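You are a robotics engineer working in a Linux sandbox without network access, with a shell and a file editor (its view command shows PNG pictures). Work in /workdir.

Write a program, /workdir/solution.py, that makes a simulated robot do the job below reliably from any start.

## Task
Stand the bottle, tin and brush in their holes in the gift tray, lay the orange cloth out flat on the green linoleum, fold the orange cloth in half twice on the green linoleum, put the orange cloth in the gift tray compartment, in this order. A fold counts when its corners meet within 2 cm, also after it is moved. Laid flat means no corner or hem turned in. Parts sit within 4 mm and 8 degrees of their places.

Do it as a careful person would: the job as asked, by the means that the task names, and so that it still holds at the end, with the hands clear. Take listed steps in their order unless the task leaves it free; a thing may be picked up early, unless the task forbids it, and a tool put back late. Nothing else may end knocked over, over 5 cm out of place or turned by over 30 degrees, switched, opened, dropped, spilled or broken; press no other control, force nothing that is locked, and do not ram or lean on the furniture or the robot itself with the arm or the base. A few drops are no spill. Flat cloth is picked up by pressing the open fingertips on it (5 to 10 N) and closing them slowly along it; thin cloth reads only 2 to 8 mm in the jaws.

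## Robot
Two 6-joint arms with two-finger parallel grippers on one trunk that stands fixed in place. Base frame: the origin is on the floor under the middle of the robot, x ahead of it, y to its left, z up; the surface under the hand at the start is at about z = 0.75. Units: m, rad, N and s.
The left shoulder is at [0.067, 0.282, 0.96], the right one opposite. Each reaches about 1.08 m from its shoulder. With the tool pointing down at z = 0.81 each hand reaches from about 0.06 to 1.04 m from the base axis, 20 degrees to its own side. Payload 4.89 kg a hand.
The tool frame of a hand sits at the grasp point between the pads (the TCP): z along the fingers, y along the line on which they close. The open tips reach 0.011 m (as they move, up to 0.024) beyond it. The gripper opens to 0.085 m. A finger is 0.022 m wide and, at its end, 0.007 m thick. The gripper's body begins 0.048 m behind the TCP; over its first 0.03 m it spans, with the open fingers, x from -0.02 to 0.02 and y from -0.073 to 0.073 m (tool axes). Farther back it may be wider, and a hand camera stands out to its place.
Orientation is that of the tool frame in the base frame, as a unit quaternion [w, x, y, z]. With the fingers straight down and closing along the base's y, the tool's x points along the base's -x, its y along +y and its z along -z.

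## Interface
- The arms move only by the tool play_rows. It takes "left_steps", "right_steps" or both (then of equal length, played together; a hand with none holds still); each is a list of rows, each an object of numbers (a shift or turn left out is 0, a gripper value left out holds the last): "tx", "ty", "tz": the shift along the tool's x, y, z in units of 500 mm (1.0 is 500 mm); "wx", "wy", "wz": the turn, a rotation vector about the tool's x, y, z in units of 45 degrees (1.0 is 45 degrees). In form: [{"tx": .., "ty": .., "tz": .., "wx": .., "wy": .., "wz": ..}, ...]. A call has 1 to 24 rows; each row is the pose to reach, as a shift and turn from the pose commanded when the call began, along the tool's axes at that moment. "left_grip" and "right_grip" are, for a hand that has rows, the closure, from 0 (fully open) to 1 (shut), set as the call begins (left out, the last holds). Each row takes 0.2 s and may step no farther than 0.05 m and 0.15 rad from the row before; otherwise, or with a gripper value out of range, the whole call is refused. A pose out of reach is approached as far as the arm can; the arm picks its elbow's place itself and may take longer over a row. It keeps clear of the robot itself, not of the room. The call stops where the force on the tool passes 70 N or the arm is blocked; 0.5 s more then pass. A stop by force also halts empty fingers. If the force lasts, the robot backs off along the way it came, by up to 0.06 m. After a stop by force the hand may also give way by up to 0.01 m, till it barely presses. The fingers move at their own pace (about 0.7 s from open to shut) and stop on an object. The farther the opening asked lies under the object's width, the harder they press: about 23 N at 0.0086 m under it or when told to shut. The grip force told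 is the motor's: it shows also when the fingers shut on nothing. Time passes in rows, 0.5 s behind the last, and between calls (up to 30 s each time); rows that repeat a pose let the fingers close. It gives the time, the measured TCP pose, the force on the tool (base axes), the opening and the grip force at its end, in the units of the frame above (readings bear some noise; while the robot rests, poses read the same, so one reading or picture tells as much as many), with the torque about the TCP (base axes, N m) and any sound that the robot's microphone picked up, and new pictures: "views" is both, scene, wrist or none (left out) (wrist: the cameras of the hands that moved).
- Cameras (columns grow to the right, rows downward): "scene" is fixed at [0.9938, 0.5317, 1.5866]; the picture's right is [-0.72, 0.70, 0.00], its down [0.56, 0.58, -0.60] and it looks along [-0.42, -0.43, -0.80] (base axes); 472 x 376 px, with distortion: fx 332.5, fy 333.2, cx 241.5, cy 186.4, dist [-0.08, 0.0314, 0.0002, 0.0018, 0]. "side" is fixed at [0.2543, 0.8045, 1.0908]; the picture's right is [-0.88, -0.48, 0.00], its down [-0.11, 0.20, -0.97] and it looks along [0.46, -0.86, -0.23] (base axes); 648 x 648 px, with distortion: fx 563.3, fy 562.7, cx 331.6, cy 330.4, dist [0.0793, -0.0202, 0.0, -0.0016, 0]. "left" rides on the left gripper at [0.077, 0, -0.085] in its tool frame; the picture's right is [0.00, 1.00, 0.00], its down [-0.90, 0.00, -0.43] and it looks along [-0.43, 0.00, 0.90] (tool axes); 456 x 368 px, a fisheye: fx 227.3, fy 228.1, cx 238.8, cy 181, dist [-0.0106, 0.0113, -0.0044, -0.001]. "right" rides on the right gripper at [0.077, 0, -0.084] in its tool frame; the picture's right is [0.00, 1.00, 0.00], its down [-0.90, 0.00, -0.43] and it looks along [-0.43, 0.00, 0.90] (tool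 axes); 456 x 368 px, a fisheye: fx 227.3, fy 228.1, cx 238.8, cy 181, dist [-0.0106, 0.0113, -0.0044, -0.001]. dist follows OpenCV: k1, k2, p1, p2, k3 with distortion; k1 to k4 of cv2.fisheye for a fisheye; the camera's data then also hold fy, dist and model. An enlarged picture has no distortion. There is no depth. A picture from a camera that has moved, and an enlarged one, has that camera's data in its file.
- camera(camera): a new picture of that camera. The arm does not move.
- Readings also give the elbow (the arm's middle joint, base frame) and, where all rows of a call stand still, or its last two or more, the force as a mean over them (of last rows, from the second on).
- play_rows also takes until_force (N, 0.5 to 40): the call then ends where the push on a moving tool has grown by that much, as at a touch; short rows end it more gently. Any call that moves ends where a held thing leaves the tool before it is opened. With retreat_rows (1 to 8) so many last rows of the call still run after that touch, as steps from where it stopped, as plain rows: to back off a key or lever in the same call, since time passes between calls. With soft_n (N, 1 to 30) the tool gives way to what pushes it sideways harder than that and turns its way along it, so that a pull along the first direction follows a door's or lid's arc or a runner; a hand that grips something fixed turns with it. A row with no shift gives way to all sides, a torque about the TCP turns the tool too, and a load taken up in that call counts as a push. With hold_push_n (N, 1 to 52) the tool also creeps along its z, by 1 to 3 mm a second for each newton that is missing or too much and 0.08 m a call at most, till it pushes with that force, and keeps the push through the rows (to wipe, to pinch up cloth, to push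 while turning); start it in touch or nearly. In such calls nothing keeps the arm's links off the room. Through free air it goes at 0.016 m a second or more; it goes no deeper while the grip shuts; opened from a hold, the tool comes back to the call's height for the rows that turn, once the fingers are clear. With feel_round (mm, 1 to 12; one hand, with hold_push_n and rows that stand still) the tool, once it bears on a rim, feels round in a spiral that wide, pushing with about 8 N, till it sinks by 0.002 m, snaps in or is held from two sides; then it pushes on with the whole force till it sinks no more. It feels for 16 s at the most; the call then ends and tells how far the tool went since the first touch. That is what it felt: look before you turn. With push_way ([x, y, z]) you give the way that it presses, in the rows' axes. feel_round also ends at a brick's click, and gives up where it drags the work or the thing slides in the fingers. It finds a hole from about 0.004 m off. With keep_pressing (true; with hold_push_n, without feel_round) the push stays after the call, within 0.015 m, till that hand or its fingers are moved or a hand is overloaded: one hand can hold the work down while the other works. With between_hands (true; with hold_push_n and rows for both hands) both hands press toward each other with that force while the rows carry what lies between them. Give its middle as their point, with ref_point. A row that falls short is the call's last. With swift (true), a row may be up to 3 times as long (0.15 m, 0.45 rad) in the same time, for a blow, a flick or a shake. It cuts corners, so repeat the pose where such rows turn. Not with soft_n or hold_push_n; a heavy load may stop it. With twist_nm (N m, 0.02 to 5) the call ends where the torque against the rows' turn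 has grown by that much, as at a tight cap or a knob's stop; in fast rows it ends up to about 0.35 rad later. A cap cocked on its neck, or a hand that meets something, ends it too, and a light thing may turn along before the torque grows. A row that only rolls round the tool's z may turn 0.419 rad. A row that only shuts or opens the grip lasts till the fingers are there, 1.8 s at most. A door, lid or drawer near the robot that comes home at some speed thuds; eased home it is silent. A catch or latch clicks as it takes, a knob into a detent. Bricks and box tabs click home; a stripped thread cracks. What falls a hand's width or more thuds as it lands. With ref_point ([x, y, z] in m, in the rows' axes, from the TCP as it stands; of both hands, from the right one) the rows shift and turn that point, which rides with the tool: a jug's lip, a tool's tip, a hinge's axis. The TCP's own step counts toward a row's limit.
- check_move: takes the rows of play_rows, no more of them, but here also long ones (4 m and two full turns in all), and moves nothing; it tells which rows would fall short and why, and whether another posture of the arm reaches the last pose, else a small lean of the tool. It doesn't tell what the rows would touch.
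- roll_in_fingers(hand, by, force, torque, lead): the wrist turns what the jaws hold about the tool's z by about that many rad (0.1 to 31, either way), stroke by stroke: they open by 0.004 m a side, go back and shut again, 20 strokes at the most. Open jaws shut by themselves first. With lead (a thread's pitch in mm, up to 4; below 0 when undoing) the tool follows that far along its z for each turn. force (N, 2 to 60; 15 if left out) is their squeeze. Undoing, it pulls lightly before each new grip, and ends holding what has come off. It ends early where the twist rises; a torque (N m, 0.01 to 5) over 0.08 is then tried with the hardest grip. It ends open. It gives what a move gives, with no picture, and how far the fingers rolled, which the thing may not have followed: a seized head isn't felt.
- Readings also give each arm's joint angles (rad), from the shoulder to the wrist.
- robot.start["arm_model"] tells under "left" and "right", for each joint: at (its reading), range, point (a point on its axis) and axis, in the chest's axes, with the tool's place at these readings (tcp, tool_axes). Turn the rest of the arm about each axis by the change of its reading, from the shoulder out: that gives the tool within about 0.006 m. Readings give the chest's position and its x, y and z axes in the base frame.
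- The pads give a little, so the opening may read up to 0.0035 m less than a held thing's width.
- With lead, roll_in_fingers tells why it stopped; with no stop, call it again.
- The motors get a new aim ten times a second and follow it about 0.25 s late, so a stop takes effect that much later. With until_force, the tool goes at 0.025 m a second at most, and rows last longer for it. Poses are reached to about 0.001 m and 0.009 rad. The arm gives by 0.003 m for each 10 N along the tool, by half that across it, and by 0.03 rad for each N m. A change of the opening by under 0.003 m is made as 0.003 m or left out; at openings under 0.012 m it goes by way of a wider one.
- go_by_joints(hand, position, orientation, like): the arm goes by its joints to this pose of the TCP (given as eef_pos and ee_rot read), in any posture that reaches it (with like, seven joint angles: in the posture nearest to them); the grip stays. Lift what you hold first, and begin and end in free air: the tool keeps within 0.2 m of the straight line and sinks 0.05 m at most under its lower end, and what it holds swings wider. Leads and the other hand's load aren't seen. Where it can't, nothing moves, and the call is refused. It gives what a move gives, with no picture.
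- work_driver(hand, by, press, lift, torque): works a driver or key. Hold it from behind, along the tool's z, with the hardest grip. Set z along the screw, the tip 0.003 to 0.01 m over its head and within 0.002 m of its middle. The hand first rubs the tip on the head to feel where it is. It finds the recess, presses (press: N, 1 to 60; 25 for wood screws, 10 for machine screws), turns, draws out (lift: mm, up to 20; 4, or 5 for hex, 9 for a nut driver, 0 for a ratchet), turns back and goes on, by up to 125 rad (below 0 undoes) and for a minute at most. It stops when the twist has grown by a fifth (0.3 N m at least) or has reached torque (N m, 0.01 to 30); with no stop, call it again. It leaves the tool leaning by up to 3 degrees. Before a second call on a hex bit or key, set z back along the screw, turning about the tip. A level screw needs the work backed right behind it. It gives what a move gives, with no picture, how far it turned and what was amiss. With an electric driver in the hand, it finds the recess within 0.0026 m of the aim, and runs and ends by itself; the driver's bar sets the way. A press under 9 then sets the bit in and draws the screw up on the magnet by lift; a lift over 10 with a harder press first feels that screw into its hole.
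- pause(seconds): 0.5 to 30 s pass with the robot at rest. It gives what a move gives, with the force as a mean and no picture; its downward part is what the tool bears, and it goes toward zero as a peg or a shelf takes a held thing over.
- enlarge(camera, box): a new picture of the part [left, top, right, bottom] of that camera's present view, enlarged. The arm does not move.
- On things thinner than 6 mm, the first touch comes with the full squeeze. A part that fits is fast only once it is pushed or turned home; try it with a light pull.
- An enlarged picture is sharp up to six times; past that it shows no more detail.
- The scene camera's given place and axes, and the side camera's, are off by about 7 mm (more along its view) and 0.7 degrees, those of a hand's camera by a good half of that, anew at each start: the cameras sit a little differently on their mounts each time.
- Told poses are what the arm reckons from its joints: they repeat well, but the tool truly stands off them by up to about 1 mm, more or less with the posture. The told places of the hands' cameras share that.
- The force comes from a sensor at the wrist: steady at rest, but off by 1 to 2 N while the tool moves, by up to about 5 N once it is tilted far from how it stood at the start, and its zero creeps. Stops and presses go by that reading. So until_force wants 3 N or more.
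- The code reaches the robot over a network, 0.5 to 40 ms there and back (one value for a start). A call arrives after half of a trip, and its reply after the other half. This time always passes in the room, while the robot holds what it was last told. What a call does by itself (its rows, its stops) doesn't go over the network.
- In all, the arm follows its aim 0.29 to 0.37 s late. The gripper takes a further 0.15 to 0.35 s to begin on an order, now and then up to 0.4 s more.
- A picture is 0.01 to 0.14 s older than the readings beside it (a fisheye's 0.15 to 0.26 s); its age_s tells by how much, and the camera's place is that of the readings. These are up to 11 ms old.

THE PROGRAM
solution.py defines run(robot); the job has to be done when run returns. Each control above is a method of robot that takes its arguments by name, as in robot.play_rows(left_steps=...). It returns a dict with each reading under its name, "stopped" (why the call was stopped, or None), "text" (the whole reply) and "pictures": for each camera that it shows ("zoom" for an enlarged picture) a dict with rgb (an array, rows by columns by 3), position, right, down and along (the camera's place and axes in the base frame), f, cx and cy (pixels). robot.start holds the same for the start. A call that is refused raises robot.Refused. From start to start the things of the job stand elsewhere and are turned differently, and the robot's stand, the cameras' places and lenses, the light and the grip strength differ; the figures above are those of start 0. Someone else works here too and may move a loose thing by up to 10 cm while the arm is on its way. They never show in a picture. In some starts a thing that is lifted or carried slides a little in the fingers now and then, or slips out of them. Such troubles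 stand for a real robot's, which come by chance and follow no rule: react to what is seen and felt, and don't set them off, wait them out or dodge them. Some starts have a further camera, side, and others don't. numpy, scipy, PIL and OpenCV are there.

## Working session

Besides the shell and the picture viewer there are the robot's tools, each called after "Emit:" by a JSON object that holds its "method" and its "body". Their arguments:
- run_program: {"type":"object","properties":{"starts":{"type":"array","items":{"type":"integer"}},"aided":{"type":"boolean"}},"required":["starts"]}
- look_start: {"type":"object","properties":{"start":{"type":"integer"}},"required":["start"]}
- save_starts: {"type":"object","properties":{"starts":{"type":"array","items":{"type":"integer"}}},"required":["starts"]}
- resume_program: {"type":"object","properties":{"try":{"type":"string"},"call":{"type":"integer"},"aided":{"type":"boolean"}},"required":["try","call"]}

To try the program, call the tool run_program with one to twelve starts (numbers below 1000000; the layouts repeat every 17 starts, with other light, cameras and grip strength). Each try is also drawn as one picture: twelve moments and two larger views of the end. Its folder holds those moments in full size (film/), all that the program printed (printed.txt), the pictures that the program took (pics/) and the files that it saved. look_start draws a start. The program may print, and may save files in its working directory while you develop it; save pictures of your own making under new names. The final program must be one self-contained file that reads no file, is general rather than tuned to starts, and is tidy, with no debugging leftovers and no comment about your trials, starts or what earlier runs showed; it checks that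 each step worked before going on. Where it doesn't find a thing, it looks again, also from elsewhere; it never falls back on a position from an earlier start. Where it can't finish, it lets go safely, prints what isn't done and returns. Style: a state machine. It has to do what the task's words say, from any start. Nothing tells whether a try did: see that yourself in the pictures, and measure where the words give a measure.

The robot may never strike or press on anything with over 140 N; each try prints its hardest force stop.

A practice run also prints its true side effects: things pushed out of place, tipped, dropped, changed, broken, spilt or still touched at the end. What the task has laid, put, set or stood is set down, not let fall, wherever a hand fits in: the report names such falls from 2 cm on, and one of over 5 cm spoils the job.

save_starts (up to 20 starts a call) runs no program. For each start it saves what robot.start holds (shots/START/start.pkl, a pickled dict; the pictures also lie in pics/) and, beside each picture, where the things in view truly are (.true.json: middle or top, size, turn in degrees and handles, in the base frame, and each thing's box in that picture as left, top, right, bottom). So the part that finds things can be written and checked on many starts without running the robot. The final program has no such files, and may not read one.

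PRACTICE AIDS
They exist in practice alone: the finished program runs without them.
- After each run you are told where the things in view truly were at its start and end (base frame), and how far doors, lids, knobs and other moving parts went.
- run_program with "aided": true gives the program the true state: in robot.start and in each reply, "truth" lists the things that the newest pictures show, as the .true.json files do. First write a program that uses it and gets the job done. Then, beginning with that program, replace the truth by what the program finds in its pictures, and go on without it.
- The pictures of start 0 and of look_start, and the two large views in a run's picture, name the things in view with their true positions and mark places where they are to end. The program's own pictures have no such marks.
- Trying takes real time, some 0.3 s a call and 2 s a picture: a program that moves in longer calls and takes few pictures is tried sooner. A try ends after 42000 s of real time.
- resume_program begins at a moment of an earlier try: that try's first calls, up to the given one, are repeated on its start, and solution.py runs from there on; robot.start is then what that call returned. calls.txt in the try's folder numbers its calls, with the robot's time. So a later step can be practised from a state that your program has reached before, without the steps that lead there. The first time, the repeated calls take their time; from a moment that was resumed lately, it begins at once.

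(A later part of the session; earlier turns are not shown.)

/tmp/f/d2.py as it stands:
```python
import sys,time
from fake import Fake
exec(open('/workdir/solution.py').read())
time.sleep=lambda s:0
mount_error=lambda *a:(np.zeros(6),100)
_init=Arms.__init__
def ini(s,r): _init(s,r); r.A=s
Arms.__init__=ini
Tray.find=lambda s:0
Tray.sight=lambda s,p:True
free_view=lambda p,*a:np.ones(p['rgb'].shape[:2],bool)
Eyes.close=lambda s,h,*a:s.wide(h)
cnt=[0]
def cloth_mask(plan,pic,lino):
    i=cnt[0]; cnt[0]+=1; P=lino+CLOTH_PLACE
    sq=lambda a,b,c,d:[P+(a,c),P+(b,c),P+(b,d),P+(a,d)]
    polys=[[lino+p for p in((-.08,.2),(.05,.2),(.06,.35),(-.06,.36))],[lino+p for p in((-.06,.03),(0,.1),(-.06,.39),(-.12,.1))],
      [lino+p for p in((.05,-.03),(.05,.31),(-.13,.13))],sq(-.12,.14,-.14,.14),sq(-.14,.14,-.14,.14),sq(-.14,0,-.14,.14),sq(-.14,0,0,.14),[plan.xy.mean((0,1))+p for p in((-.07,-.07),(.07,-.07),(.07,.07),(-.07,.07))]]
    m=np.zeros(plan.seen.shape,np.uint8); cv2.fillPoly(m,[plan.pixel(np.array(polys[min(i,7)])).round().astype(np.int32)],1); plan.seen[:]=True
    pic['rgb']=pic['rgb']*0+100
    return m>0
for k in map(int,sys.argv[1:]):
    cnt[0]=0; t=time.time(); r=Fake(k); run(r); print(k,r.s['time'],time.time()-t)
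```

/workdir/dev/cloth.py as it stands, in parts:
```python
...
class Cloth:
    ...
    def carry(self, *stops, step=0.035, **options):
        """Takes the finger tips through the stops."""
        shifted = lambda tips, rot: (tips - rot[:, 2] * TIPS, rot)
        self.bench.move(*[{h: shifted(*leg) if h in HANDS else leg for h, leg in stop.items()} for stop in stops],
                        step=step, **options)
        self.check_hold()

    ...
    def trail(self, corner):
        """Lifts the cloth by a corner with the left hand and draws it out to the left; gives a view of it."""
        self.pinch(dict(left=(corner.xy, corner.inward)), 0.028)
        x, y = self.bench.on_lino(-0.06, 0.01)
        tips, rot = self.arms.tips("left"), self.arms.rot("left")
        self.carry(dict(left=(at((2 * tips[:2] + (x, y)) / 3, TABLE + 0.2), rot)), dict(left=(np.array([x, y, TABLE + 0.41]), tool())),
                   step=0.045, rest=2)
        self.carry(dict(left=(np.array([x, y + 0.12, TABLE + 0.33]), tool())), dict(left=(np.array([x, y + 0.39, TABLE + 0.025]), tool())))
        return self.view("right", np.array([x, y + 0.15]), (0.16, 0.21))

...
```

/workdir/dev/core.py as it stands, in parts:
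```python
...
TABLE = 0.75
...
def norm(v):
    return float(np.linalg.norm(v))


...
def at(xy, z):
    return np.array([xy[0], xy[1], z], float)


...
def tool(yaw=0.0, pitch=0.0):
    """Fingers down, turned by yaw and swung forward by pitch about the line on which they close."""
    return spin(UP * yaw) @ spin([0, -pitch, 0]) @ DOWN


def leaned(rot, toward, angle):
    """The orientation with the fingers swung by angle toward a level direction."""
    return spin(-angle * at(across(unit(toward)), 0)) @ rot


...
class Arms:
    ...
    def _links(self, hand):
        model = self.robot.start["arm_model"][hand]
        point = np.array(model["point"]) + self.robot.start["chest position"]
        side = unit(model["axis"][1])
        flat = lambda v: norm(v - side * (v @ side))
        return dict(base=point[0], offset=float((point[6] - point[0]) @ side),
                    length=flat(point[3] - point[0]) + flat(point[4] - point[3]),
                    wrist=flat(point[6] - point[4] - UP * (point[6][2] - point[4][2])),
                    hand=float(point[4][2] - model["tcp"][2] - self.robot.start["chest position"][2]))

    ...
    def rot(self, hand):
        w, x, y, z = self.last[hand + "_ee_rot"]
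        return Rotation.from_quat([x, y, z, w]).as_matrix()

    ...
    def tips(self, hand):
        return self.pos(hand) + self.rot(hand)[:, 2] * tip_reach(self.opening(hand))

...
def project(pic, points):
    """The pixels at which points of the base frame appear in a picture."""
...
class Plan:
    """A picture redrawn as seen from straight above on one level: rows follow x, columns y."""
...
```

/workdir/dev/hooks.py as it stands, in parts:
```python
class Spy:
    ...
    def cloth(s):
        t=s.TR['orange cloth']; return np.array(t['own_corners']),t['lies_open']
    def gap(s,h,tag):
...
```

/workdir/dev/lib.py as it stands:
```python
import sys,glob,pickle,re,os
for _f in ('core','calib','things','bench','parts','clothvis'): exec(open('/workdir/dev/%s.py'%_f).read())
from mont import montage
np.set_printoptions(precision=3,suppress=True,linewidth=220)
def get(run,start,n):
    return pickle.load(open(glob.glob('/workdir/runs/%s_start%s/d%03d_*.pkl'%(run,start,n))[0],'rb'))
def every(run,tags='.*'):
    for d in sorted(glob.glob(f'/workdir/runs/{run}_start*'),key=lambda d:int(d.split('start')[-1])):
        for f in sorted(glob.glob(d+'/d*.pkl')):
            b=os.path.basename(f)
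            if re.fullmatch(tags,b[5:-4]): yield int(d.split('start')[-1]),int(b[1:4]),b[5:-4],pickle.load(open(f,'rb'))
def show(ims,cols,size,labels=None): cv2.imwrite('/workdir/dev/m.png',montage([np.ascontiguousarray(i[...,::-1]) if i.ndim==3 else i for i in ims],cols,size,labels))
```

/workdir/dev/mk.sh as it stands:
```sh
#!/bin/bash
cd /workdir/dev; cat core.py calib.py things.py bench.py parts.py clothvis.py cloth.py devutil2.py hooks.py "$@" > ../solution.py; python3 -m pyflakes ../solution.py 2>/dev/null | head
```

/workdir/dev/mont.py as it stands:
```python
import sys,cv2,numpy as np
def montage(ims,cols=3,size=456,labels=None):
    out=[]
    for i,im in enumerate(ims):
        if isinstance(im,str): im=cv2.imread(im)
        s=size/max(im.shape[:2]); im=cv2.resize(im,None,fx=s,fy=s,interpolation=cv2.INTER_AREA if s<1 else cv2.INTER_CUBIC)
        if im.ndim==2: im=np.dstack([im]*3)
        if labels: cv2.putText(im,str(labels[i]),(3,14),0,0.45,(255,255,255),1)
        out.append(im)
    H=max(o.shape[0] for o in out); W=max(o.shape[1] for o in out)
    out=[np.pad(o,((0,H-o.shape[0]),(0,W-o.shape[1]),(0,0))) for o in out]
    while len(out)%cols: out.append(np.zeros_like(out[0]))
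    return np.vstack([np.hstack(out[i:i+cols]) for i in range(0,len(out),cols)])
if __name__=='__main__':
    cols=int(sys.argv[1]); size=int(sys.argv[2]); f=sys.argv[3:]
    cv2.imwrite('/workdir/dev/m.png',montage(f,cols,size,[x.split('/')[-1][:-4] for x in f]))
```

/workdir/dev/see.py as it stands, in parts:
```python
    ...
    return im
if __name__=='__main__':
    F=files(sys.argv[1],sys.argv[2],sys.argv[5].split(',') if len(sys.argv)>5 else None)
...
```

```bash
cd /workdir; python3 - <<'E'
p='dev/cloth.py'; s=open(p).read()
s=s.replace("""        tips, rot = self.arms.tips("left"), self.arms.rot("left")
        self.carry(dict(left=(at((2 * tips[:2] + (x, y)) / 3, TABLE + 0.2), rot)), dict(left=(np.array([x, y, TABLE + 0.41]), tool())),
                   step=0.045, rest=2)
        self.carry(dict(left=(np.array([x, y + 0.12, TABLE + 0.33]), tool())), dict(left=(np.array([x, y + 0.39, TABLE + 0.025]), tool())))
""","""        rot, rising = leaned(tool(), (0, -1), 0.4), at((2 * self.arms.tips("left")[:2] + (x, y)) / 3, TABLE + 0.2)
        self.carry(dict(left=(rising, self.arms.rot("left"))), dict(left=(np.array([x, y, TABLE + 0.4]), rot)), step=0.045, rest=2)
        self.carry(dict(left=(np.array([x, y + 0.12, TABLE + 0.32]), rot)), dict(left=(np.array([x, y + 0.39, TABLE + 0.02]), rot)))
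""")
open(p,'w').write(s)
E
dev/mk.sh c1.py; cd /tmp/f; sed -i 's/(.05,-.03),(.05,.31),(-.13,.13)/(.05,-.03),(.05,.31),(-.12,.14)/; s/pic\[.rgb.\]=pic\[.rgb.\]\*0+100/pic["rgb"]=pic["rgb"]*0+100/' d2.py; export PYTHONPATH=$PYTHONPATH:/workdir/dev:/workdir; python3 d2.py 0 2 14 2>&1 | uniq | tail -30; grep -A8 -m3 "^truth" log.txt | cut -c1-200
```

```text
nip22 lean0.75| open0.21 out [3.0] [3.0] [3.0] open0.21 again [3.0,3.0] open0.21 FLAT [3.0,3.0] F1(80,13,9)(80,13,9) aside68 d26 [3.0] F2(80,13,9)(80,13,9)(0,0,0) corner [3.0] END(80,13,9)(80,13,9)(0,0,0)
0 132.8000000000001 5.106551170349121
reach right [0.84 0.05 0.86]
reach right [0.73 0.18 0.94]
nip30 lean0.75| open0.25 out [3.0] [3.0] [3.0] open0.25 again [3.0,3.0] open0.25 FLAT [3.0,3.0] F1(0,0,0)(73,-31,6) aside25 d26 [3.0] F2(73,-31,6)(73,-31,6)(73,-31,6) mid [3.0] END(73,-31,6)(73,-31,6)(73,-31,6)
2 124.60000000000012 4.559962511062622
nip30 lean0.75| open0.20 out [3.0] [3.0] [3.0] !no second corner of the cloth shows open0.20 out [3.0] [3.0] [3.0] !no corner of the cloth is to be had open0.20 out [3.0] [3.0] [3.0] !no corner of the cloth is to be had open0.20 out [3.0] [3.0] [3.0] !no corner of the cloth is to be had open0.20 out [3.0] [3.0] [3.0] !no corner of the cloth is to be had open0.20 out [3.0] [3.0] [3.0] !no corner of the cloth is to be had Trouble('never flat')
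14 374.6999999999991 6.78995156288147
truth [[0.705, 0.289, 0.751], [0.757, 0.349, 0.751], [0.776, 0.478, 0.751], [0.785, 0.302, 0.76]] 0.21 area 0.252
   corner [0.8  0.47] flaw 0.1 a90 b0.5 s0.00 r124 err 25.6
   corner [0.68 0.48] flaw 0.1 a92 b0.6 s0.00 r124 err 98.2
   corner [0.79 0.32] flaw 0.3 a94 b0.7 s0.00 r136 err 13.4
   corner [0.66 0.32] flaw 0.5 a82 b0.6 s0.00 r136 err 53.9
report (array([0.13, 0.15, 0.12, 0.16]), np.float64(0.0004018330751431497), 0.011013929902054853, [0.5015928100906377, 0.2830274323412212, 0.06537553129203211, 0.14968394511504268], 0.251734693877551)
> trail #24
grasps {'left': (array([0.8 , 0.47]), array([-0.76, -0.65]))} (0.028,)
> pinch #24
--
truth [[0.705, 0.289, 0.751], [0.757, 0.349, 0.751], [0.776, 0.478, 0.751], [0.785, 0.302, 0.76]] 0.21 area 0.278
   corner [0.68 0.15] flaw 0.6 a81 b0.8 s0.00 r96 err 146.4
   corner [0.74 0.22] flaw 2.6 a127 b0.4 s0.00 r96 err 80.9
   corner [0.62 0.22] flaw 2.6 a127 b0.4 s0.00 r96 err 114.2
length 0.3692160162664424
> spread #27
grasps {'right': (array([0.62, 0.21]), array([0.82, 0.57]))} (0.03,)
> pinch #27
  30.6 4 {'right_grip': 0.54, 'swift': True} r [0.63 0.22 0.81] F[0. 0. 0.] w39.0 
--
truth [[0.705, 0.289, 0.751], [0.757, 0.349, 0.751], [0.776, 0.478, 0.751], [0.785, 0.302, 0.76]] 0.21 area 0.373
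   corner [0.62 0.26] flaw 0.0 a90 b0.7 s0.00 r248 err 93.4
   corner [0.79 0.43] flaw 3.1 a45 b0.8 s0.00 r248 err 54.2
   corner [0.79 0.09] flaw 3.1 a45 b1.0 s0.00 r248 err 216.9
length 0.33111765839111795
grasps {'right': (array([0.62, 0.26]), array([1., 0.]))} (0.028,)
> pinch #30
  49.7 6 {'right_grip': 0.57, 'swift': True} r [0.63 0.26 0.81] F[0. 0. 0.] w37.0 
  50.8 3 {} r [0.63 0.26 0.75] F[0. 0. 0.] w37.0 
```

Emit:
{"method": "run_program", "body": {"starts": [34,35,36,37,38,39,40,41,42,43,44,45], "aided": true}}

```text
start 34: the program ran to its end; ended at 236 s after 165 calls; force stops 0; side effects: care cloth is still touched; picture: runs/010_start34/film.png
truly, at the start (base frame, m): oak gift tray middle [0.809, -0.081, 0.765], turned -56.0 degrees; oil bottle middle [0.768, -0.329, 0.794], turned 12.0 degrees; beeswax tin middle [0.582, -0.21, 0.765], turned -164.0 degrees; wax brush middle [0.636, -0.4, 0.77], turned -16.0 degrees; orange cloth middle [0.762, 0.362, 0.767], its own corners [[0.705, 0.289, 0.751], [0.757, 0.349, 0.751], [0.776, 0.478, 0.751], [0.785, 0.302, 0.76]], 21% lying open; green linoleum top [0.74, 0.12, 0.75], turned -90.0 degrees; gift tray compartment top [0.836, -0.062, 0.755], turned -56.0 degrees; walnut finial middle [0.72, -0.48, 0.993], turned -90.0 degrees; crest rail middle [0.72, -0.54, 0.968], turned -90.0 degrees; chair spindle middle [0.72, -0.51, 0.904], turned -90.0 degrees; chair spindle middle [0.72, -0.54, 0.904], turned -90.0 degrees; walnut finial middle [0.72, -0.6, 0.993], turned -90.0 degrees; chair spindle middle [0.72, -0.57, 0.904], turned -90.0 degrees; doll chair middle [0.67, -0.54, 0.871], turned -90.0 degrees; scrap tray middle [0.91, -0.37, 0.765], turned -90.0 degrees
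truly, at the end (base frame, m): oak gift tray middle [0.885, -0.148, 0.765], turned -56.0 degrees; oil bottle middle [0.768, -0.329, 0.794], turned 12.0 degrees; beeswax tin middle [0.582, -0.21, 0.765], turned -164.0 degrees; wax brush middle [0.636, -0.4, 0.77], turned -16.0 degrees; orange cloth middle [0.668, 0.238, 0.785], its own corners [[0.581, 0.298, 0.758], [0.664, 0.286, 0.858], [0.666, 0.292, 0.86], [0.666, 0.264, 0.874]], 23% lying open; green linoleum top [0.74, 0.12, 0.75], turned -90.0 degrees; gift tray compartment top [0.912, -0.13, 0.755], turned -56.0 degrees
nip22 lean0.75| open0.21 out [2.5] [3.2] [2.5] !no corner of the cloth is to be had open0.30 again [2.1,2.5] open0.97 again [0.0,1.5] !the cloth is not in the fingers open0.96 again [2.1,2.5] open0.97 roughly [1.5,2.1] F1(9,-8,11)(13,-14,5) aside68 d34 [7.6] F2(11,-15,4)(7,-1,10)(1,-29,23) edge35 [3.2] Refused('row 1 steps farther than a row can; nothing moved')

start 35: the program ran to its end; ended at 299 s after 209 calls; force stops 0; side effects: none; picture: runs/010_start35/film.png
truly, at the start (base frame, m): oak gift tray middle [0.767, -0.159, 0.765], turned -3.0 degrees; oil bottle middle [0.589, -0.364, 0.794], turned -98.0 degrees; beeswax tin middle [0.754, -0.367, 0.765], turned 166.0 degrees; wax brush middle [0.61, -0.243, 0.77], turned -64.0 degrees; orange cloth middle [0.75, 0.291, 0.766], its own corners [[0.67, 0.237, 0.751], [0.732, 0.286, 0.751], [0.799, 0.399, 0.751], [0.763, 0.216, 0.776]], 22% lying open; green linoleum top [0.74, 0.02, 0.75], turned -90.0 degrees; gift tray compartment top [0.769, -0.126, 0.755], turned -3.0 degrees; walnut finial middle [0.72, -0.58, 0.993], turned -90.0 degrees
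truly, at the end (base frame, m): oak gift tray middle [0.984, -0.237, 0.765], turned -4.0 degrees; oil bottle middle [0.589, -0.364, 0.794], turned -98.0 degrees; beeswax tin middle [0.754, -0.367, 0.765], turned 166.0 degrees; wax brush middle [0.61, -0.243, 0.77], turned -64.0 degrees; orange cloth middle [1.014, -0.15, 0.771], its own corners [[0.965, -0.128, 0.792], [1.022, -0.09, 0.797], [0.952, -0.079, 0.779], [0.946, -0.076, 0.775]], 25% lying open; green linoleum top [0.74, 0.02, 0.75], turned -90.0 degrees; gift tray compartment top [0.986, -0.204, 0.755], turned -4.0 degrees; scrap tray middle [0.91, -0.47, 0.765], turned -90.0 degrees; walnut finial middle [0.72, -0.58, 0.993], turned -90.0 degrees; chair spindle middle [0.72, -0.61, 0.904], turned -90.0 degrees
nip22 lean0.75| open0.22 out [1.7] [2.7] [2.7] !no second corner of the cloth shows open0.49 out [1.7] [2.0] [3.1] !no second corner of the cloth shows open0.46 again [1.7,2.0] open0.94 again [0.0,2.4] !the cloth is not in the fingers open0.94 roughly [2.0,1.7] F1(0,-5,8)(0,-12,18) aside68 d34 [2.7] F2(-9,-12,5)(8,-17,24)(-1,-37,14) edge35 [3.1] END(6,-3,4)(76,-14,22)(19,-52,17)

start 36: the program ran to its end; ended at 225 s after 166 calls; force stops 0; side effects: care cloth is still touched; picture: runs/010_start36/film.png
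truly, at the start (base frame, m): oak gift tray middle [0.832, -0.234, 0.765], turned -84.0 degrees; oil bottle middle [0.76, -0.416, 0.794], turned -124.0 degrees; beeswax tin middle [0.637, -0.14, 0.765], turned -164.0 degrees; wax brush middle [0.633, -0.312, 0.77], turned 40.0 degrees; orange cloth middle [0.782, 0.41, 0.768], its own corners [[0.669, 0.375, 0.77], [0.775, 0.418, 0.751], [0.792, 0.506, 0.751], [0.742, 0.344, 0.776]], 25% lying open; green linoleum top [0.79, 0.07, 0.75], turned -90.0 degrees; gift tray compartment top [0.865, -0.23, 0.755], turned -84.0 degrees; walnut finial middle [0.77, -0.53, 0.993], turned -90.0 degrees; chair spindle middle [0.77, -0.56, 0.904], turned -90.0 degrees; crest rail middle [0.77, -0.59, 0.968], turned -90.0 degrees; chair spindle middle [0.77, -0.59, 0.904], turned -90.0 degrees; doll chair middle [0.72, -0.59, 0.871], turned -90.0 degrees
truly, at the end (base frame, m): oak gift tray middle [0.832, -0.234, 0.765], turned -84.0 degrees; oil bottle middle [0.76, -0.416, 0.794], turned -124.0 degrees; beeswax tin middle [0.637, -0.14, 0.765], turned -164.0 degrees; wax brush middle [0.633, -0.312, 0.77], turned 40.0 degrees; orange cloth middle [0.718, 0.179, 0.79], its own corners [[0.719, 0.233, 0.85], [0.723, 0.244, 0.863], [0.721, 0.229, 0.862], [0.635, 0.244, 0.751]], 23% lying open; green linoleum top [0.79, 0.07, 0.75], turned -90.0 degrees; gift tray compartment top [0.865, -0.23, 0.755], turned -84.0 degrees
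nip22 lean0.75| open0.25 out [2.0] [1.6] [2.0] [2.0] open0.94 again [0.0,1.6] !the cloth is not in the fingers open0.93 again [0.0,2.0] !the cloth is not in the fingers open0.91 again [0.8,2.3] open0.96 roughly [2.0,2.3] F1(14,-1,17)(1,4,9) aside68 d34 [2.7] F2(-7,3,5)(13,12,10)(22,-14,29) edge35 [3.1] Refused('row 1 steps farther than a row can; nothing moved')

start 37: the program ran to its end; ended at 295 s after 205 calls; force stops 0; side effects: none; picture: runs/010_start37/film.png
truly, at the start (base frame, m): oak gift tray middle [0.831, -0.155, 0.765], turned 76.0 degrees; oil bottle middle [0.584, -0.274, 0.794], turned -34.0 degrees; beeswax tin middle [0.6, -0.101, 0.765], turned -102.0 degrees; wax brush middle [0.573, -0.195, 0.77], turned 106.0 degrees; orange cloth middle [0.765, 0.367, 0.769], its own corners [[0.683, 0.302, 0.751], [0.753, 0.35, 0.751], [0.79, 0.477, 0.751], [0.797, 0.303, 0.751]], 22% lying open; green linoleum top [0.74, 0.12, 0.75], turned -90.0 degrees; gift tray compartment top [0.799, -0.147, 0.755], turned 76.0 degrees; walnut finial middle [0.72, -0.48, 0.993], turned -90.0 degrees; chair spindle middle [0.72, -0.51, 0.904], turned -90.0 degrees; crest rail middle [0.72, -0.54, 0.968], turned -90.0 degrees; chair spindle middle [0.72, -0.54, 0.904], turned -90.0 degrees; doll chair middle [0.67, -0.54, 0.871], turned -90.0 degrees; chair spindle middle [0.72, -0.57, 0.904], turned -90.0 degrees; walnut finial middle [0.72, -0.6, 0.993], turned -90.0 degrees; scrap tray middle [0.91, -0.37, 0.765], turned -90.0 degrees
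truly, at the end (base frame, m): oak gift tray middle [0.831, -0.155, 0.765], turned 76.0 degrees; oil bottle middle [0.584, -0.274, 0.794], turned -34.0 degrees; beeswax tin middle [0.6, -0.101, 0.765], turned -102.0 degrees; wax brush middle [0.573, -0.195, 0.77], turned 106.0 degrees; orange cloth middle [0.703, 0.399, 0.763], its own corners [[0.636, 0.27, 0.751], [0.743, 0.382, 0.751], [0.611, 0.494, 0.763], [0.677, 0.386, 0.773]], 39% lying open; green linoleum top [0.74, 0.12, 0.75], turned -90.0 degrees; gift tray compartment top [0.799, -0.147, 0.755], turned 76.0 degrees
nip30 lean0.40| open0.22 out [0.8] !a move was stopped: stopped in row 12 (l open0.27 out [0.0] !the cloth is not in the fingers open0.28 out [2.5] [2.7] [1.5] !the cloth is not in the fingers open0.26 out [1.3] !a move was stopped: stopped in row 16 (l open0.24 out [2.5] [2.7] [3.2] !no corner of the cloth is to be had open0.36 out [2.7] [2.7] [2.7] !no corner of the cloth is to be had Trouble('never flat')

start 38: the program ran to its end; ended at 222 s after 151 calls; force stops 0; side effects: none; picture: runs/010_start38/film.png
truly, at the start (base frame, m): oak gift tray middle [0.875, -0.195, 0.765], turned -82.0 degrees; oil bottle middle [0.646, -0.472, 0.794], turned 147.0 degrees; beeswax tin middle [0.652, -0.235, 0.765], turned -131.0 degrees; wax brush middle [0.773, -0.46, 0.77], turned -114.0 degrees; orange cloth middle [0.759, 0.273, 0.769], its own corners [[0.672, 0.238, 0.751], [0.761, 0.247, 0.751], [0.842, 0.361, 0.751], [0.748, 0.206, 0.78]], 21% lying open; green linoleum top [0.74, 0.02, 0.75], turned -90.0 degrees; gift tray compartment top [0.907, -0.191, 0.755], turned -82.0 degrees; walnut finial middle [0.72, -0.58, 0.993], turned -90.0 degrees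; chair spindle middle [0.72, -0.61, 0.904], turned -90.0 degrees; crest rail middle [0.72, -0.64, 0.968], turned -90.0 degrees; chair spindle middle [0.72, -0.64, 0.904], turned -90.0 degrees; doll chair middle [0.67, -0.64, 0.871], turned -90.0 degrees; chair spindle middle [0.72, -0.67, 0.904], turned -90.0 degrees; walnut finial middle [0.72, -0.7, 0.993], turned -90.0 degrees
truly, at the end (base frame, m): oak gift tray middle [0.874, -0.237, 0.765], turned -82.0 degrees; oil bottle middle [0.646, -0.472, 0.794], turned 147.0 degrees; beeswax tin middle [0.652, -0.235, 0.765], turned -131.0 degrees; wax brush middle [0.773, -0.46, 0.77], turned -114.0 degrees; orange cloth middle [0.621, 0.109, 0.757], its own corners [[0.51, 0.038, 0.745], [0.592, 0.185, 0.764], [0.569, 0.187, 0.763], [0.568, 0.194, 0.762]], 35% lying open; green linoleum top [0.74, 0.02, 0.75], turned -90.0 degrees; gift tray compartment top [0.907, -0.232, 0.755], turned -82.0 degrees
nip26 lean0.40| open0.21 out [2.4] [2.4] [1.9] open0.98 again [2.4,1.9] open0.96 again [2.4,1.6] open0.99 again [2.4,1.6] open0.98 roughly [1.9,4.3] F1(25,-1,-2)(2,-7,1) aside68 d34 [1.9] F2(1,-7,1)(24,-9,2)(-58,-156,-17) mid [0.0] Trouble('the cloth is not in the fingers')

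start 39: the program ran to its end; ended at 272 s after 186 calls; force stops 0; side effects: none; picture: runs/010_start39/film.png
truly, at the start (base frame, m): oak gift tray middle [0.792, -0.07, 0.765], turned 11.0 degrees; oil bottle middle [0.594, -0.118, 0.794], turned 136.0 degrees; beeswax tin middle [0.584, -0.269, 0.765], turned 3.0 degrees; wax brush middle [0.712, -0.302, 0.77], turned -20.0 degrees; orange cloth middle [0.79, 0.388, 0.766], its own corners [[0.717, 0.331, 0.751], [0.774, 0.371, 0.751], [0.842, 0.497, 0.751], [0.842, 0.312, 0.751]], 28% lying open; green linoleum top [0.74, 0.12, 0.75], turned -90.0 degrees; gift tray compartment top [0.786, -0.038, 0.755], turned 11.0 degrees; walnut finial middle [0.72, -0.48, 0.993], turned -90.0 degrees; chair spindle middle [0.72, -0.51, 0.904], turned -90.0 degrees; crest rail middle [0.72, -0.54, 0.968], turned -90.0 degrees
truly, at the end (base frame, m): oak gift tray middle [0.94, -0.154, 0.765], turned 11.0 degrees; oil bottle middle [0.594, -0.118, 0.794], turned 136.0 degrees; beeswax tin middle [0.584, -0.269, 0.765], turned 3.0 degrees; wax brush middle [0.712, -0.302, 0.77], turned -20.0 degrees; orange cloth middle [0.99, -0.173, 0.775], its own corners [[0.987, -0.246, 0.807], [1.003, -0.238, 0.764], [0.885, -0.132, 0.756], [0.915, -0.097, 0.764]], 29% lying open; green linoleum top [0.74, 0.12, 0.75], turned -90.0 degrees; gift tray compartment top [0.933, -0.121, 0.755], turned 11.0 degrees; scrap tray middle [0.91, -0.37, 0.765], turned -90.0 degrees; walnut finial middle [0.72, -0.48, 0.993], turned -90.0 degrees; crest rail middle [0.72, -0.54, 0.968], turned -90.0 degrees; chair spindle middle [0.72, -0.54, 0.904], turned -90.0 degrees
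nip26 lean0.75| open0.28 out [2.0] [2.9] [2.9] !no corner of the cloth is to be had open0.51 again [2.3,3.2] open0.62 again [2.9,2.9] open0.61 again [2.0,2.3] open0.82 again [2.0,2.3] open0.98 roughly [2.9,2.3] F1(10,1,5)(29,-4,18) aside45 d34 [2.3] F2(16,-4,16)(18,-10,8)(8,-33,27) corner [3.6] END(30,35,8)(102,-114,51)(118,-106,8)

start 40: the program ran to its end; ended at 470 s after 316 calls; force stops 0; side effects: none; picture: runs/010_start40/film.png
truly, at the start (base frame, m): oak gift tray middle [0.881, -0.116, 0.765], turned -87.0 degrees; oil bottle middle [0.622, -0.321, 0.794], turned -168.0 degrees; beeswax tin middle [0.667, -0.159, 0.765], turned 9.0 degrees; wax brush middle [0.598, -0.24, 0.77], turned 80.0 degrees; orange cloth middle [0.73, 0.358, 0.766], its own corners [[0.649, 0.317, 0.751], [0.72, 0.345, 0.751], [0.816, 0.448, 0.751], [0.727, 0.291, 0.765]], 22% lying open; green linoleum top [0.74, 0.12, 0.75], turned -90.0 degrees; gift tray compartment top [0.914, -0.114, 0.755], turned -87.0 degrees; walnut finial middle [0.72, -0.48, 0.993], turned -90.0 degrees; crest rail middle [0.72, -0.54, 0.968], turned -90.0 degrees; chair spindle middle [0.72, -0.51, 0.904], turned -90.0 degrees; chair spindle middle [0.72, -0.54, 0.904], turned -90.0 degrees; doll chair middle [0.67, -0.54, 0.871], turned -90.0 degrees; walnut finial middle [0.72, -0.6, 0.993], turned -90.0 degrees; chair spindle middle [0.72, -0.57, 0.904], turned -90.0 degrees
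truly, at the end (base frame, m): oak gift tray middle [0.877, -0.135, 0.765], turned -87.0 degrees; oil bottle middle [0.622, -0.321, 0.794], turned -168.0 degrees; beeswax tin middle [0.667, -0.159, 0.765], turned 9.0 degrees; wax brush middle [0.598, -0.24, 0.77], turned 80.0 degrees; orange cloth middle [0.668, 0.377, 0.763], its own corners [[0.674, 0.542, 0.766], [0.712, 0.337, 0.781], [0.651, 0.223, 0.766], [0.697, 0.321, 0.77]], 39% lying open; green linoleum top [0.74, 0.12, 0.75], turned -90.0 degrees; gift tray compartment top [0.91, -0.133, 0.755], turned -87.0 degrees
nip22 lean0.40| open0.22 out [1.4] [85.0] !there is no room to pinch the cloth open0.38 out [3.2] [2.2] [2.5] !no corner of the cloth is to be had open0.30 out [1.4] [2.2] [2.2] !no corner of the cloth is to be had open0.27 out [1.4] [1.4] [2.9] !no corner of the cloth is to be had open0.33 out [2.2] [2.9] [2.9] !no corner of the cloth is to be had open0.56 out [4.0] [1.4] [2.2] !no corner of the cloth is to be had Trouble('never flat')

start 41: the program ran to its end; ended at 221 s after 148 calls; force stops 0; side effects: care cloth is still touched; picture: runs/010_start41/film.png
truly, at the start (base frame, m): oak gift tray middle [0.848, -0.09, 0.765], turned -27.0 degrees; oil bottle middle [0.595, -0.316, 0.794], turned -176.0 degrees; beeswax tin middle [0.641, -0.081, 0.765], turned -88.0 degrees; wax brush middle [0.591, -0.161, 0.77], turned 24.0 degrees; orange cloth middle [0.714, 0.407, 0.765], its own corners [[0.634, 0.353, 0.751], [0.7, 0.383, 0.751], [0.766, 0.515, 0.751], [0.757, 0.328, 0.751]], 29% lying open; green linoleum top [0.74, 0.12, 0.75], turned -90.0 degrees; gift tray compartment top [0.863, -0.061, 0.755], turned -27.0 degrees; walnut finial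 middle [0.72, -0.48, 0.993], turned -90.0 degrees; chair spindle middle [0.72, -0.51, 0.904], turned -90.0 degrees; crest rail middle [0.72, -0.54, 0.968], turned -90.0 degrees
truly, at the end (base frame, m): oak gift tray middle [0.945, -0.146, 0.765], turned -27.0 degrees; oil bottle middle [0.595, -0.316, 0.794], turned -176.0 degrees; beeswax tin middle [0.641, -0.081, 0.765], turned -88.0 degrees; wax brush middle [0.591, -0.161, 0.77], turned 24.0 degrees; orange cloth middle [0.61, 0.203, 0.755], its own corners [[0.504, 0.098, 0.735], [0.58, 0.294, 0.765], [0.572, 0.297, 0.753], [0.561, 0.299, 0.758]], 36% lying open; green linoleum top [0.74, 0.12, 0.75], turned -90.0 degrees; gift tray compartment top [0.959, -0.117, 0.755], turned -27.0 degrees
nip26 lean0.75| open0.29 out [1.7] [3.1] [2.8] open0.91 again [2.5,2.5] open0.97 again [2.5,2.8] open0.95 again [2.5,2.5] open0.94 roughly [1.7,2.5] F1(23,1,-12)(8,-1,-8) aside45 d26 [2.0] F2(9,-1,-7)(17,-3,5)(-62,-199,-25) edge35 [0.0] Trouble('the cloth is not in the fingers')

start 42: the program ran to its end; ended at 409 s after 263 calls; force stops 0; side effects: none; picture: runs/010_start42/film.png
truly, at the start (base frame, m): oak gift tray middle [0.888, -0.154, 0.765], turned -15.0 degrees; oil bottle middle [0.643, -0.45, 0.794], turned -145.0 degrees; beeswax tin middle [0.671, -0.2, 0.765], turned -76.0 degrees; wax brush middle [0.644, -0.341, 0.77], turned -110.0 degrees; orange cloth middle [0.776, 0.315, 0.77], its own corners [[0.716, 0.225, 0.751], [0.781, 0.307, 0.751], [0.761, 0.418, 0.751], [0.783, 0.26, 0.79]], 19% lying open; green linoleum top [0.74, 0.02, 0.75], turned -90.0 degrees; gift tray compartment top [0.897, -0.122, 0.755], turned -15.0 degrees; walnut finial middle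 [0.72, -0.58, 0.993], turned -90.0 degrees; chair spindle middle [0.72, -0.61, 0.904], turned -90.0 degrees; crest rail middle [0.72, -0.64, 0.968], turned -90.0 degrees; chair spindle middle [0.72, -0.64, 0.904], turned -90.0 degrees; doll chair middle [0.67, -0.64, 0.871], turned -90.0 degrees; chair spindle middle [0.72, -0.67, 0.904], turned -90.0 degrees; walnut finial middle [0.72, -0.7, 0.993], turned -90.0 degrees; scrap tray middle [0.91, -0.47, 0.765], turned -90.0 degrees
truly, at the end (base frame, m): oak gift tray middle [0.965, -0.247, 0.765], turned -16.0 degrees; oil bottle middle [0.643, -0.45, 0.794], turned -145.0 degrees; beeswax tin middle [0.671, -0.2, 0.765], turned -76.0 degrees; wax brush middle [0.644, -0.341, 0.77], turned -110.0 degrees; orange cloth middle [0.997, -0.21, 0.769], its own corners [[0.937, -0.145, 0.756], [0.945, -0.144, 0.766], [0.954, -0.262, 0.759], [0.931, -0.158, 0.774]], 22% lying open; green linoleum top [0.74, 0.02, 0.75], turned -90.0 degrees; gift tray compartment top [0.974, -0.215, 0.755], turned -16.0 degrees; scrap tray middle [0.91, -0.47, 0.765], turned -90.0 degrees; walnut finial middle [0.72, -0.58, 0.993], turned -90.0 degrees; chair spindle middle [0.72, -0.61, 0.904], turned -90.0 degrees
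nip26 lean0.75| open0.19 out [1.8] [2.8] [2.1] !no corner of the cloth is to be had open0.32 out [2.8] [1.8] [2.4] !no corner of the cloth is to be had open0.33 out [3.2] [2.4] [2.1] !no corner of the cloth is to be had open0.36 again [2.4,2.8] open0.90 again [2.4,2.1] open0.95 roughly [1.8,1.8] F1(18,5,3)(0,3,6) aside45 d26 [2.1] F2(2,3,6)(-2,-119,7)(-6,-11,11) edge35 [3.5] END(8,1,10)(17,-117,3)(-6,-13,18)

start 43: the program ran to its end; ended at 239 s after 163 calls; force stops 0; side effects: none; picture: runs/010_start43/film.png
truly, at the start (base frame, m): oak gift tray middle [0.875, -0.2, 0.765], turned -110.0 degrees; oil bottle middle [0.61, -0.365, 0.794], turned -140.0 degrees; beeswax tin middle [0.619, -0.485, 0.765], turned 117.0 degrees; wax brush middle [0.662, -0.21, 0.77], turned 81.0 degrees; orange cloth middle [0.804, 0.293, 0.766], its own corners [[0.739, 0.235, 0.751], [0.8, 0.278, 0.751], [0.852, 0.399, 0.751], [0.827, 0.224, 0.751]], 27% lying open; green linoleum top [0.74, 0.02, 0.75], turned -90.0 degrees; gift tray compartment top [0.906, -0.211, 0.755], turned -110.0 degrees; walnut finial middle [0.72, -0.58, 0.993], turned -90.0 degrees; crest rail middle [0.72, -0.64, 0.968], turned -90.0 degrees; chair spindle middle [0.72, -0.61, 0.904], turned -90.0 degrees; chair spindle middle [0.72, -0.64, 0.904], turned -90.0 degrees; walnut finial middle [0.72, -0.7, 0.993], turned -90.0 degrees; chair spindle middle [0.72, -0.67, 0.904], turned -90.0 degrees; doll chair middle [0.67, -0.64, 0.871], turned -90.0 degrees
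truly, at the end (base frame, m): oak gift tray middle [0.873, -0.271, 0.765], turned -110.0 degrees; oil bottle middle [0.61, -0.365, 0.794], turned -140.0 degrees; beeswax tin middle [0.619, -0.485, 0.765], turned 117.0 degrees; wax brush middle [0.662, -0.21, 0.77], turned 81.0 degrees; orange cloth middle [0.701, 0.075, 0.752], its own corners [[0.823, 0.226, 0.751], [0.564, 0.195, 0.761], [0.581, -0.076, 0.76], [0.833, -0.031, 0.767]], 98% lying open; green linoleum top [0.74, 0.02, 0.75], turned -90.0 degrees; gift tray compartment top [0.904, -0.282, 0.755], turned -110.0 degrees; log truck leaflet middle [0.969, 0.06, 0.558], turned -90.0 degrees
nip26 lean0.75| open0.27 out [2.1] [1.5] [2.9] !no second corner of the cloth shows open0.51 out [2.5] [2.5] [2.5] open0.97 again [2.5,2.5] open0.97 again [3.6,2.1] open0.98 roughly [0.0,0.0] Trouble('the cloth is not in the fingers')

start 44: the program ran to its end; ended at 268 s after 193 calls; force stops 0; side effects: none; picture: runs/010_start44/film.png
truly, at the start (base frame, m): oak gift tray middle [0.928, -0.272, 0.765], turned 85.0 degrees; oil bottle middle [0.668, -0.3, 0.794], turned 21.0 degrees; beeswax tin middle [0.588, -0.235, 0.765], turned 117.0 degrees; wax brush middle [0.592, -0.416, 0.77], turned -65.0 degrees; orange cloth middle [0.718, 0.369, 0.764], its own corners [[0.65, 0.311, 0.751], [0.703, 0.354, 0.751], [0.764, 0.477, 0.751], [0.757, 0.299, 0.751]], 28% lying open; green linoleum top [0.74, 0.02, 0.75], turned -90.0 degrees; gift tray compartment top [0.895, -0.269, 0.755], turned 85.0 degrees; walnut finial middle [0.72, -0.58, 0.993], turned -90.0 degrees; crest rail middle [0.72, -0.64, 0.968], turned -90.0 degrees; chair spindle middle [0.72, -0.61, 0.904],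 turned -90.0 degrees; chair spindle middle [0.72, -0.64, 0.904], turned -90.0 degrees; walnut finial middle [0.72, -0.7, 0.993], turned -90.0 degrees; chair spindle middle [0.72, -0.67, 0.904], turned -90.0 degrees; doll chair middle [0.67, -0.64, 0.871], turned -90.0 degrees; scrap tray middle [0.91, -0.47, 0.765], turned -90.0 degrees
truly, at the end (base frame, m): oak gift tray middle [0.928, -0.272, 0.765], turned 85.0 degrees; oil bottle middle [0.668, -0.3, 0.794], turned 21.0 degrees; beeswax tin middle [0.588, -0.235, 0.765], turned 117.0 degrees; wax brush middle [0.592, -0.416, 0.77], turned -65.0 degrees; orange cloth middle [0.658, 0.281, 0.761], its own corners [[0.656, 0.218, 0.774], [0.615, 0.201, 0.757], [0.735, 0.2, 0.752], [0.694, 0.413, 0.756]], 40% lying open; green linoleum top [0.74, 0.02, 0.75], turned -90.0 degrees; gift tray compartment top [0.895, -0.269, 0.755], turned 85.0 degrees
nip22 lean0.40| open0.28 out [0.9] [0.4] !the cloth is not in the fingers open0.28 out [0.0] !the cloth is not in the fingers open0.29 out [2.4] [2.0] [2.0] !no corner of the cloth is to be had open0.53 out [2.9] [3.5] [2.4] !no corner of the cloth is to be had open0.40 again [2.4,0.0] !the cloth is not in the fingers open0.40 again [2.4,0.0] !the cloth is not in the fingers Trouble('never flat')

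start 45: the program ran to its end; ended at 205 s after 142 calls; force stops 0; side effects: care cloth is still touched; picture: runs/010_start45/film.png
truly, at the start (base frame, m): oak gift tray middle [0.821, -0.21, 0.765], turned 11.0 degrees; oil bottle middle [0.614, -0.441, 0.794], turned -101.0 degrees; beeswax tin middle [0.581, -0.224, 0.765], turned -125.0 degrees; wax brush middle [0.648, -0.333, 0.77], turned 178.0 degrees; orange cloth middle [0.68, 0.31, 0.766], its own corners [[0.617, 0.234, 0.751], [0.677, 0.29, 0.751], [0.69, 0.426, 0.751], [0.699, 0.245, 0.752]], 21% lying open; green linoleum top [0.74, 0.02, 0.75], turned -90.0 degrees; gift tray compartment top [0.814, -0.177, 0.755], turned 11.0 degrees; walnut finial middle [0.72, -0.58, 0.993], turned -90.0 degrees; chair spindle middle [0.72, -0.61, 0.904], turned -90.0 degrees; crest rail middle [0.72, -0.64, 0.968], turned -90.0 degrees; chair spindle middle [0.72, -0.64, 0.904], turned -90.0 degrees; doll chair middle [0.67, -0.64, 0.871], turned -90.0 degrees; scrap tray middle [0.91, -0.47, 0.765], turned -90.0 degrees; chair spindle middle [0.72, -0.67, 0.904], turned -90.0 degrees; walnut finial middle [0.72, -0.7, 0.993], turned -90.0 degrees
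truly, at the end (base frame, m): oak gift tray middle [0.951, -0.259, 0.765], turned 11.0 degrees; oil bottle middle [0.614, -0.441, 0.794], turned -101.0 degrees; beeswax tin middle [0.581, -0.224, 0.765], turned -125.0 degrees; wax brush middle [0.648, -0.333, 0.77], turned 178.0 degrees; orange cloth middle [0.713, 0.045, 0.753], its own corners [[0.821, -0.09, 0.755], [0.847, 0.157, 0.764], [0.583, 0.189, 0.751], [0.571, -0.079, 0.757]], 94% lying open; green linoleum top [0.74, 0.02, 0.75], turned -90.0 degrees; gift tray compartment top [0.945, -0.226, 0.755], turned 11.0 degrees; scrap tray middle [0.91, -0.47, 0.765], turned -90.0 degrees
nip22 lean0.40| open0.21 out [1.9] [0.0] !the cloth is not in the fingers open0.29 again [1.9,2.6] open0.60 out [1.9] [3.2] [1.6] open0.97 again [1.6,1.6] open0.98 roughly [0.0,1.3] Trouble('a move was stopped: stopped in row 1 (left hand): the held thing left the tool; the command
```

```bash
cd /workdir; export PYTHONPATH=$PYTHONPATH:/workdir/dev:/workdir; cat > dev/v.py <<'E'
"""v.py RUN tags size cols [starts] [n0-n1]: montage of kept pictures, plan views with true corners"""
from lib import *
def draw(d):
    pic=d['pic']; t=[x for x in d.get('truth') or [] if x['name']=='orange cloth']
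    a=d.get('args')
    if a and len(a)>=3:
        P=Plan(pic,a[1],a[2],a[3] if len(a)>3 else TABLE,0.0007 if np.max(a[2])<0.15 else 0.001); im=P.rgb.copy(); px=P.pixel
    else:
        im=pic['rgb'].copy(); px=lambda p:project(pic,p)
        if t and not a:
            u=px(np.array(t[0]['centre'])); r=int(0.17*pic['f']/norm(pic['position']-t[0]['centre'])); o=np.maximum(u.astype(int)-r,0)
            sub=im[o[1]:o[1]+2*r,o[0]:o[0]+2*r]
            if sub.size: im=sub.copy(); px=lambda p:project(pic,p)-o
    if t:
        for i,k in enumerate(t[0]['own_corners']):
            u=tuple(px(np.array(k)).round().astype(int)); cv2.circle(im,u,2,(0,0,255),-1); cv2.putText(im,str(i),u,0,.45,(255,255,255))
    return im
if __name__=='__main__':
    st=[int(x) for x in sys.argv[5].split(',')] if len(sys.argv)>5 and sys.argv[5]!='all' else None
    lo,hi=map(int,sys.argv[6].split('-')) if len(sys.argv)>6 else (0,999)
    F=[(s,n,t,d) for s,n,t,d in every(sys.argv[1],sys.argv[2]) if (not st or s in st) and lo<=n<=hi]
    print(len(F)); show([draw(f[3]) for f in F],int(sys.argv[4]),int(sys.argv[3]),['%d:%d %s'%(f[0],f[1],f[2].split('_')[0][:6]+f[2][-1]) for f in F])
E
python3 dev/v.py 010 '(look|fold|stow).*close.' 330 6 34,38,41,43
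```

```text
31
```

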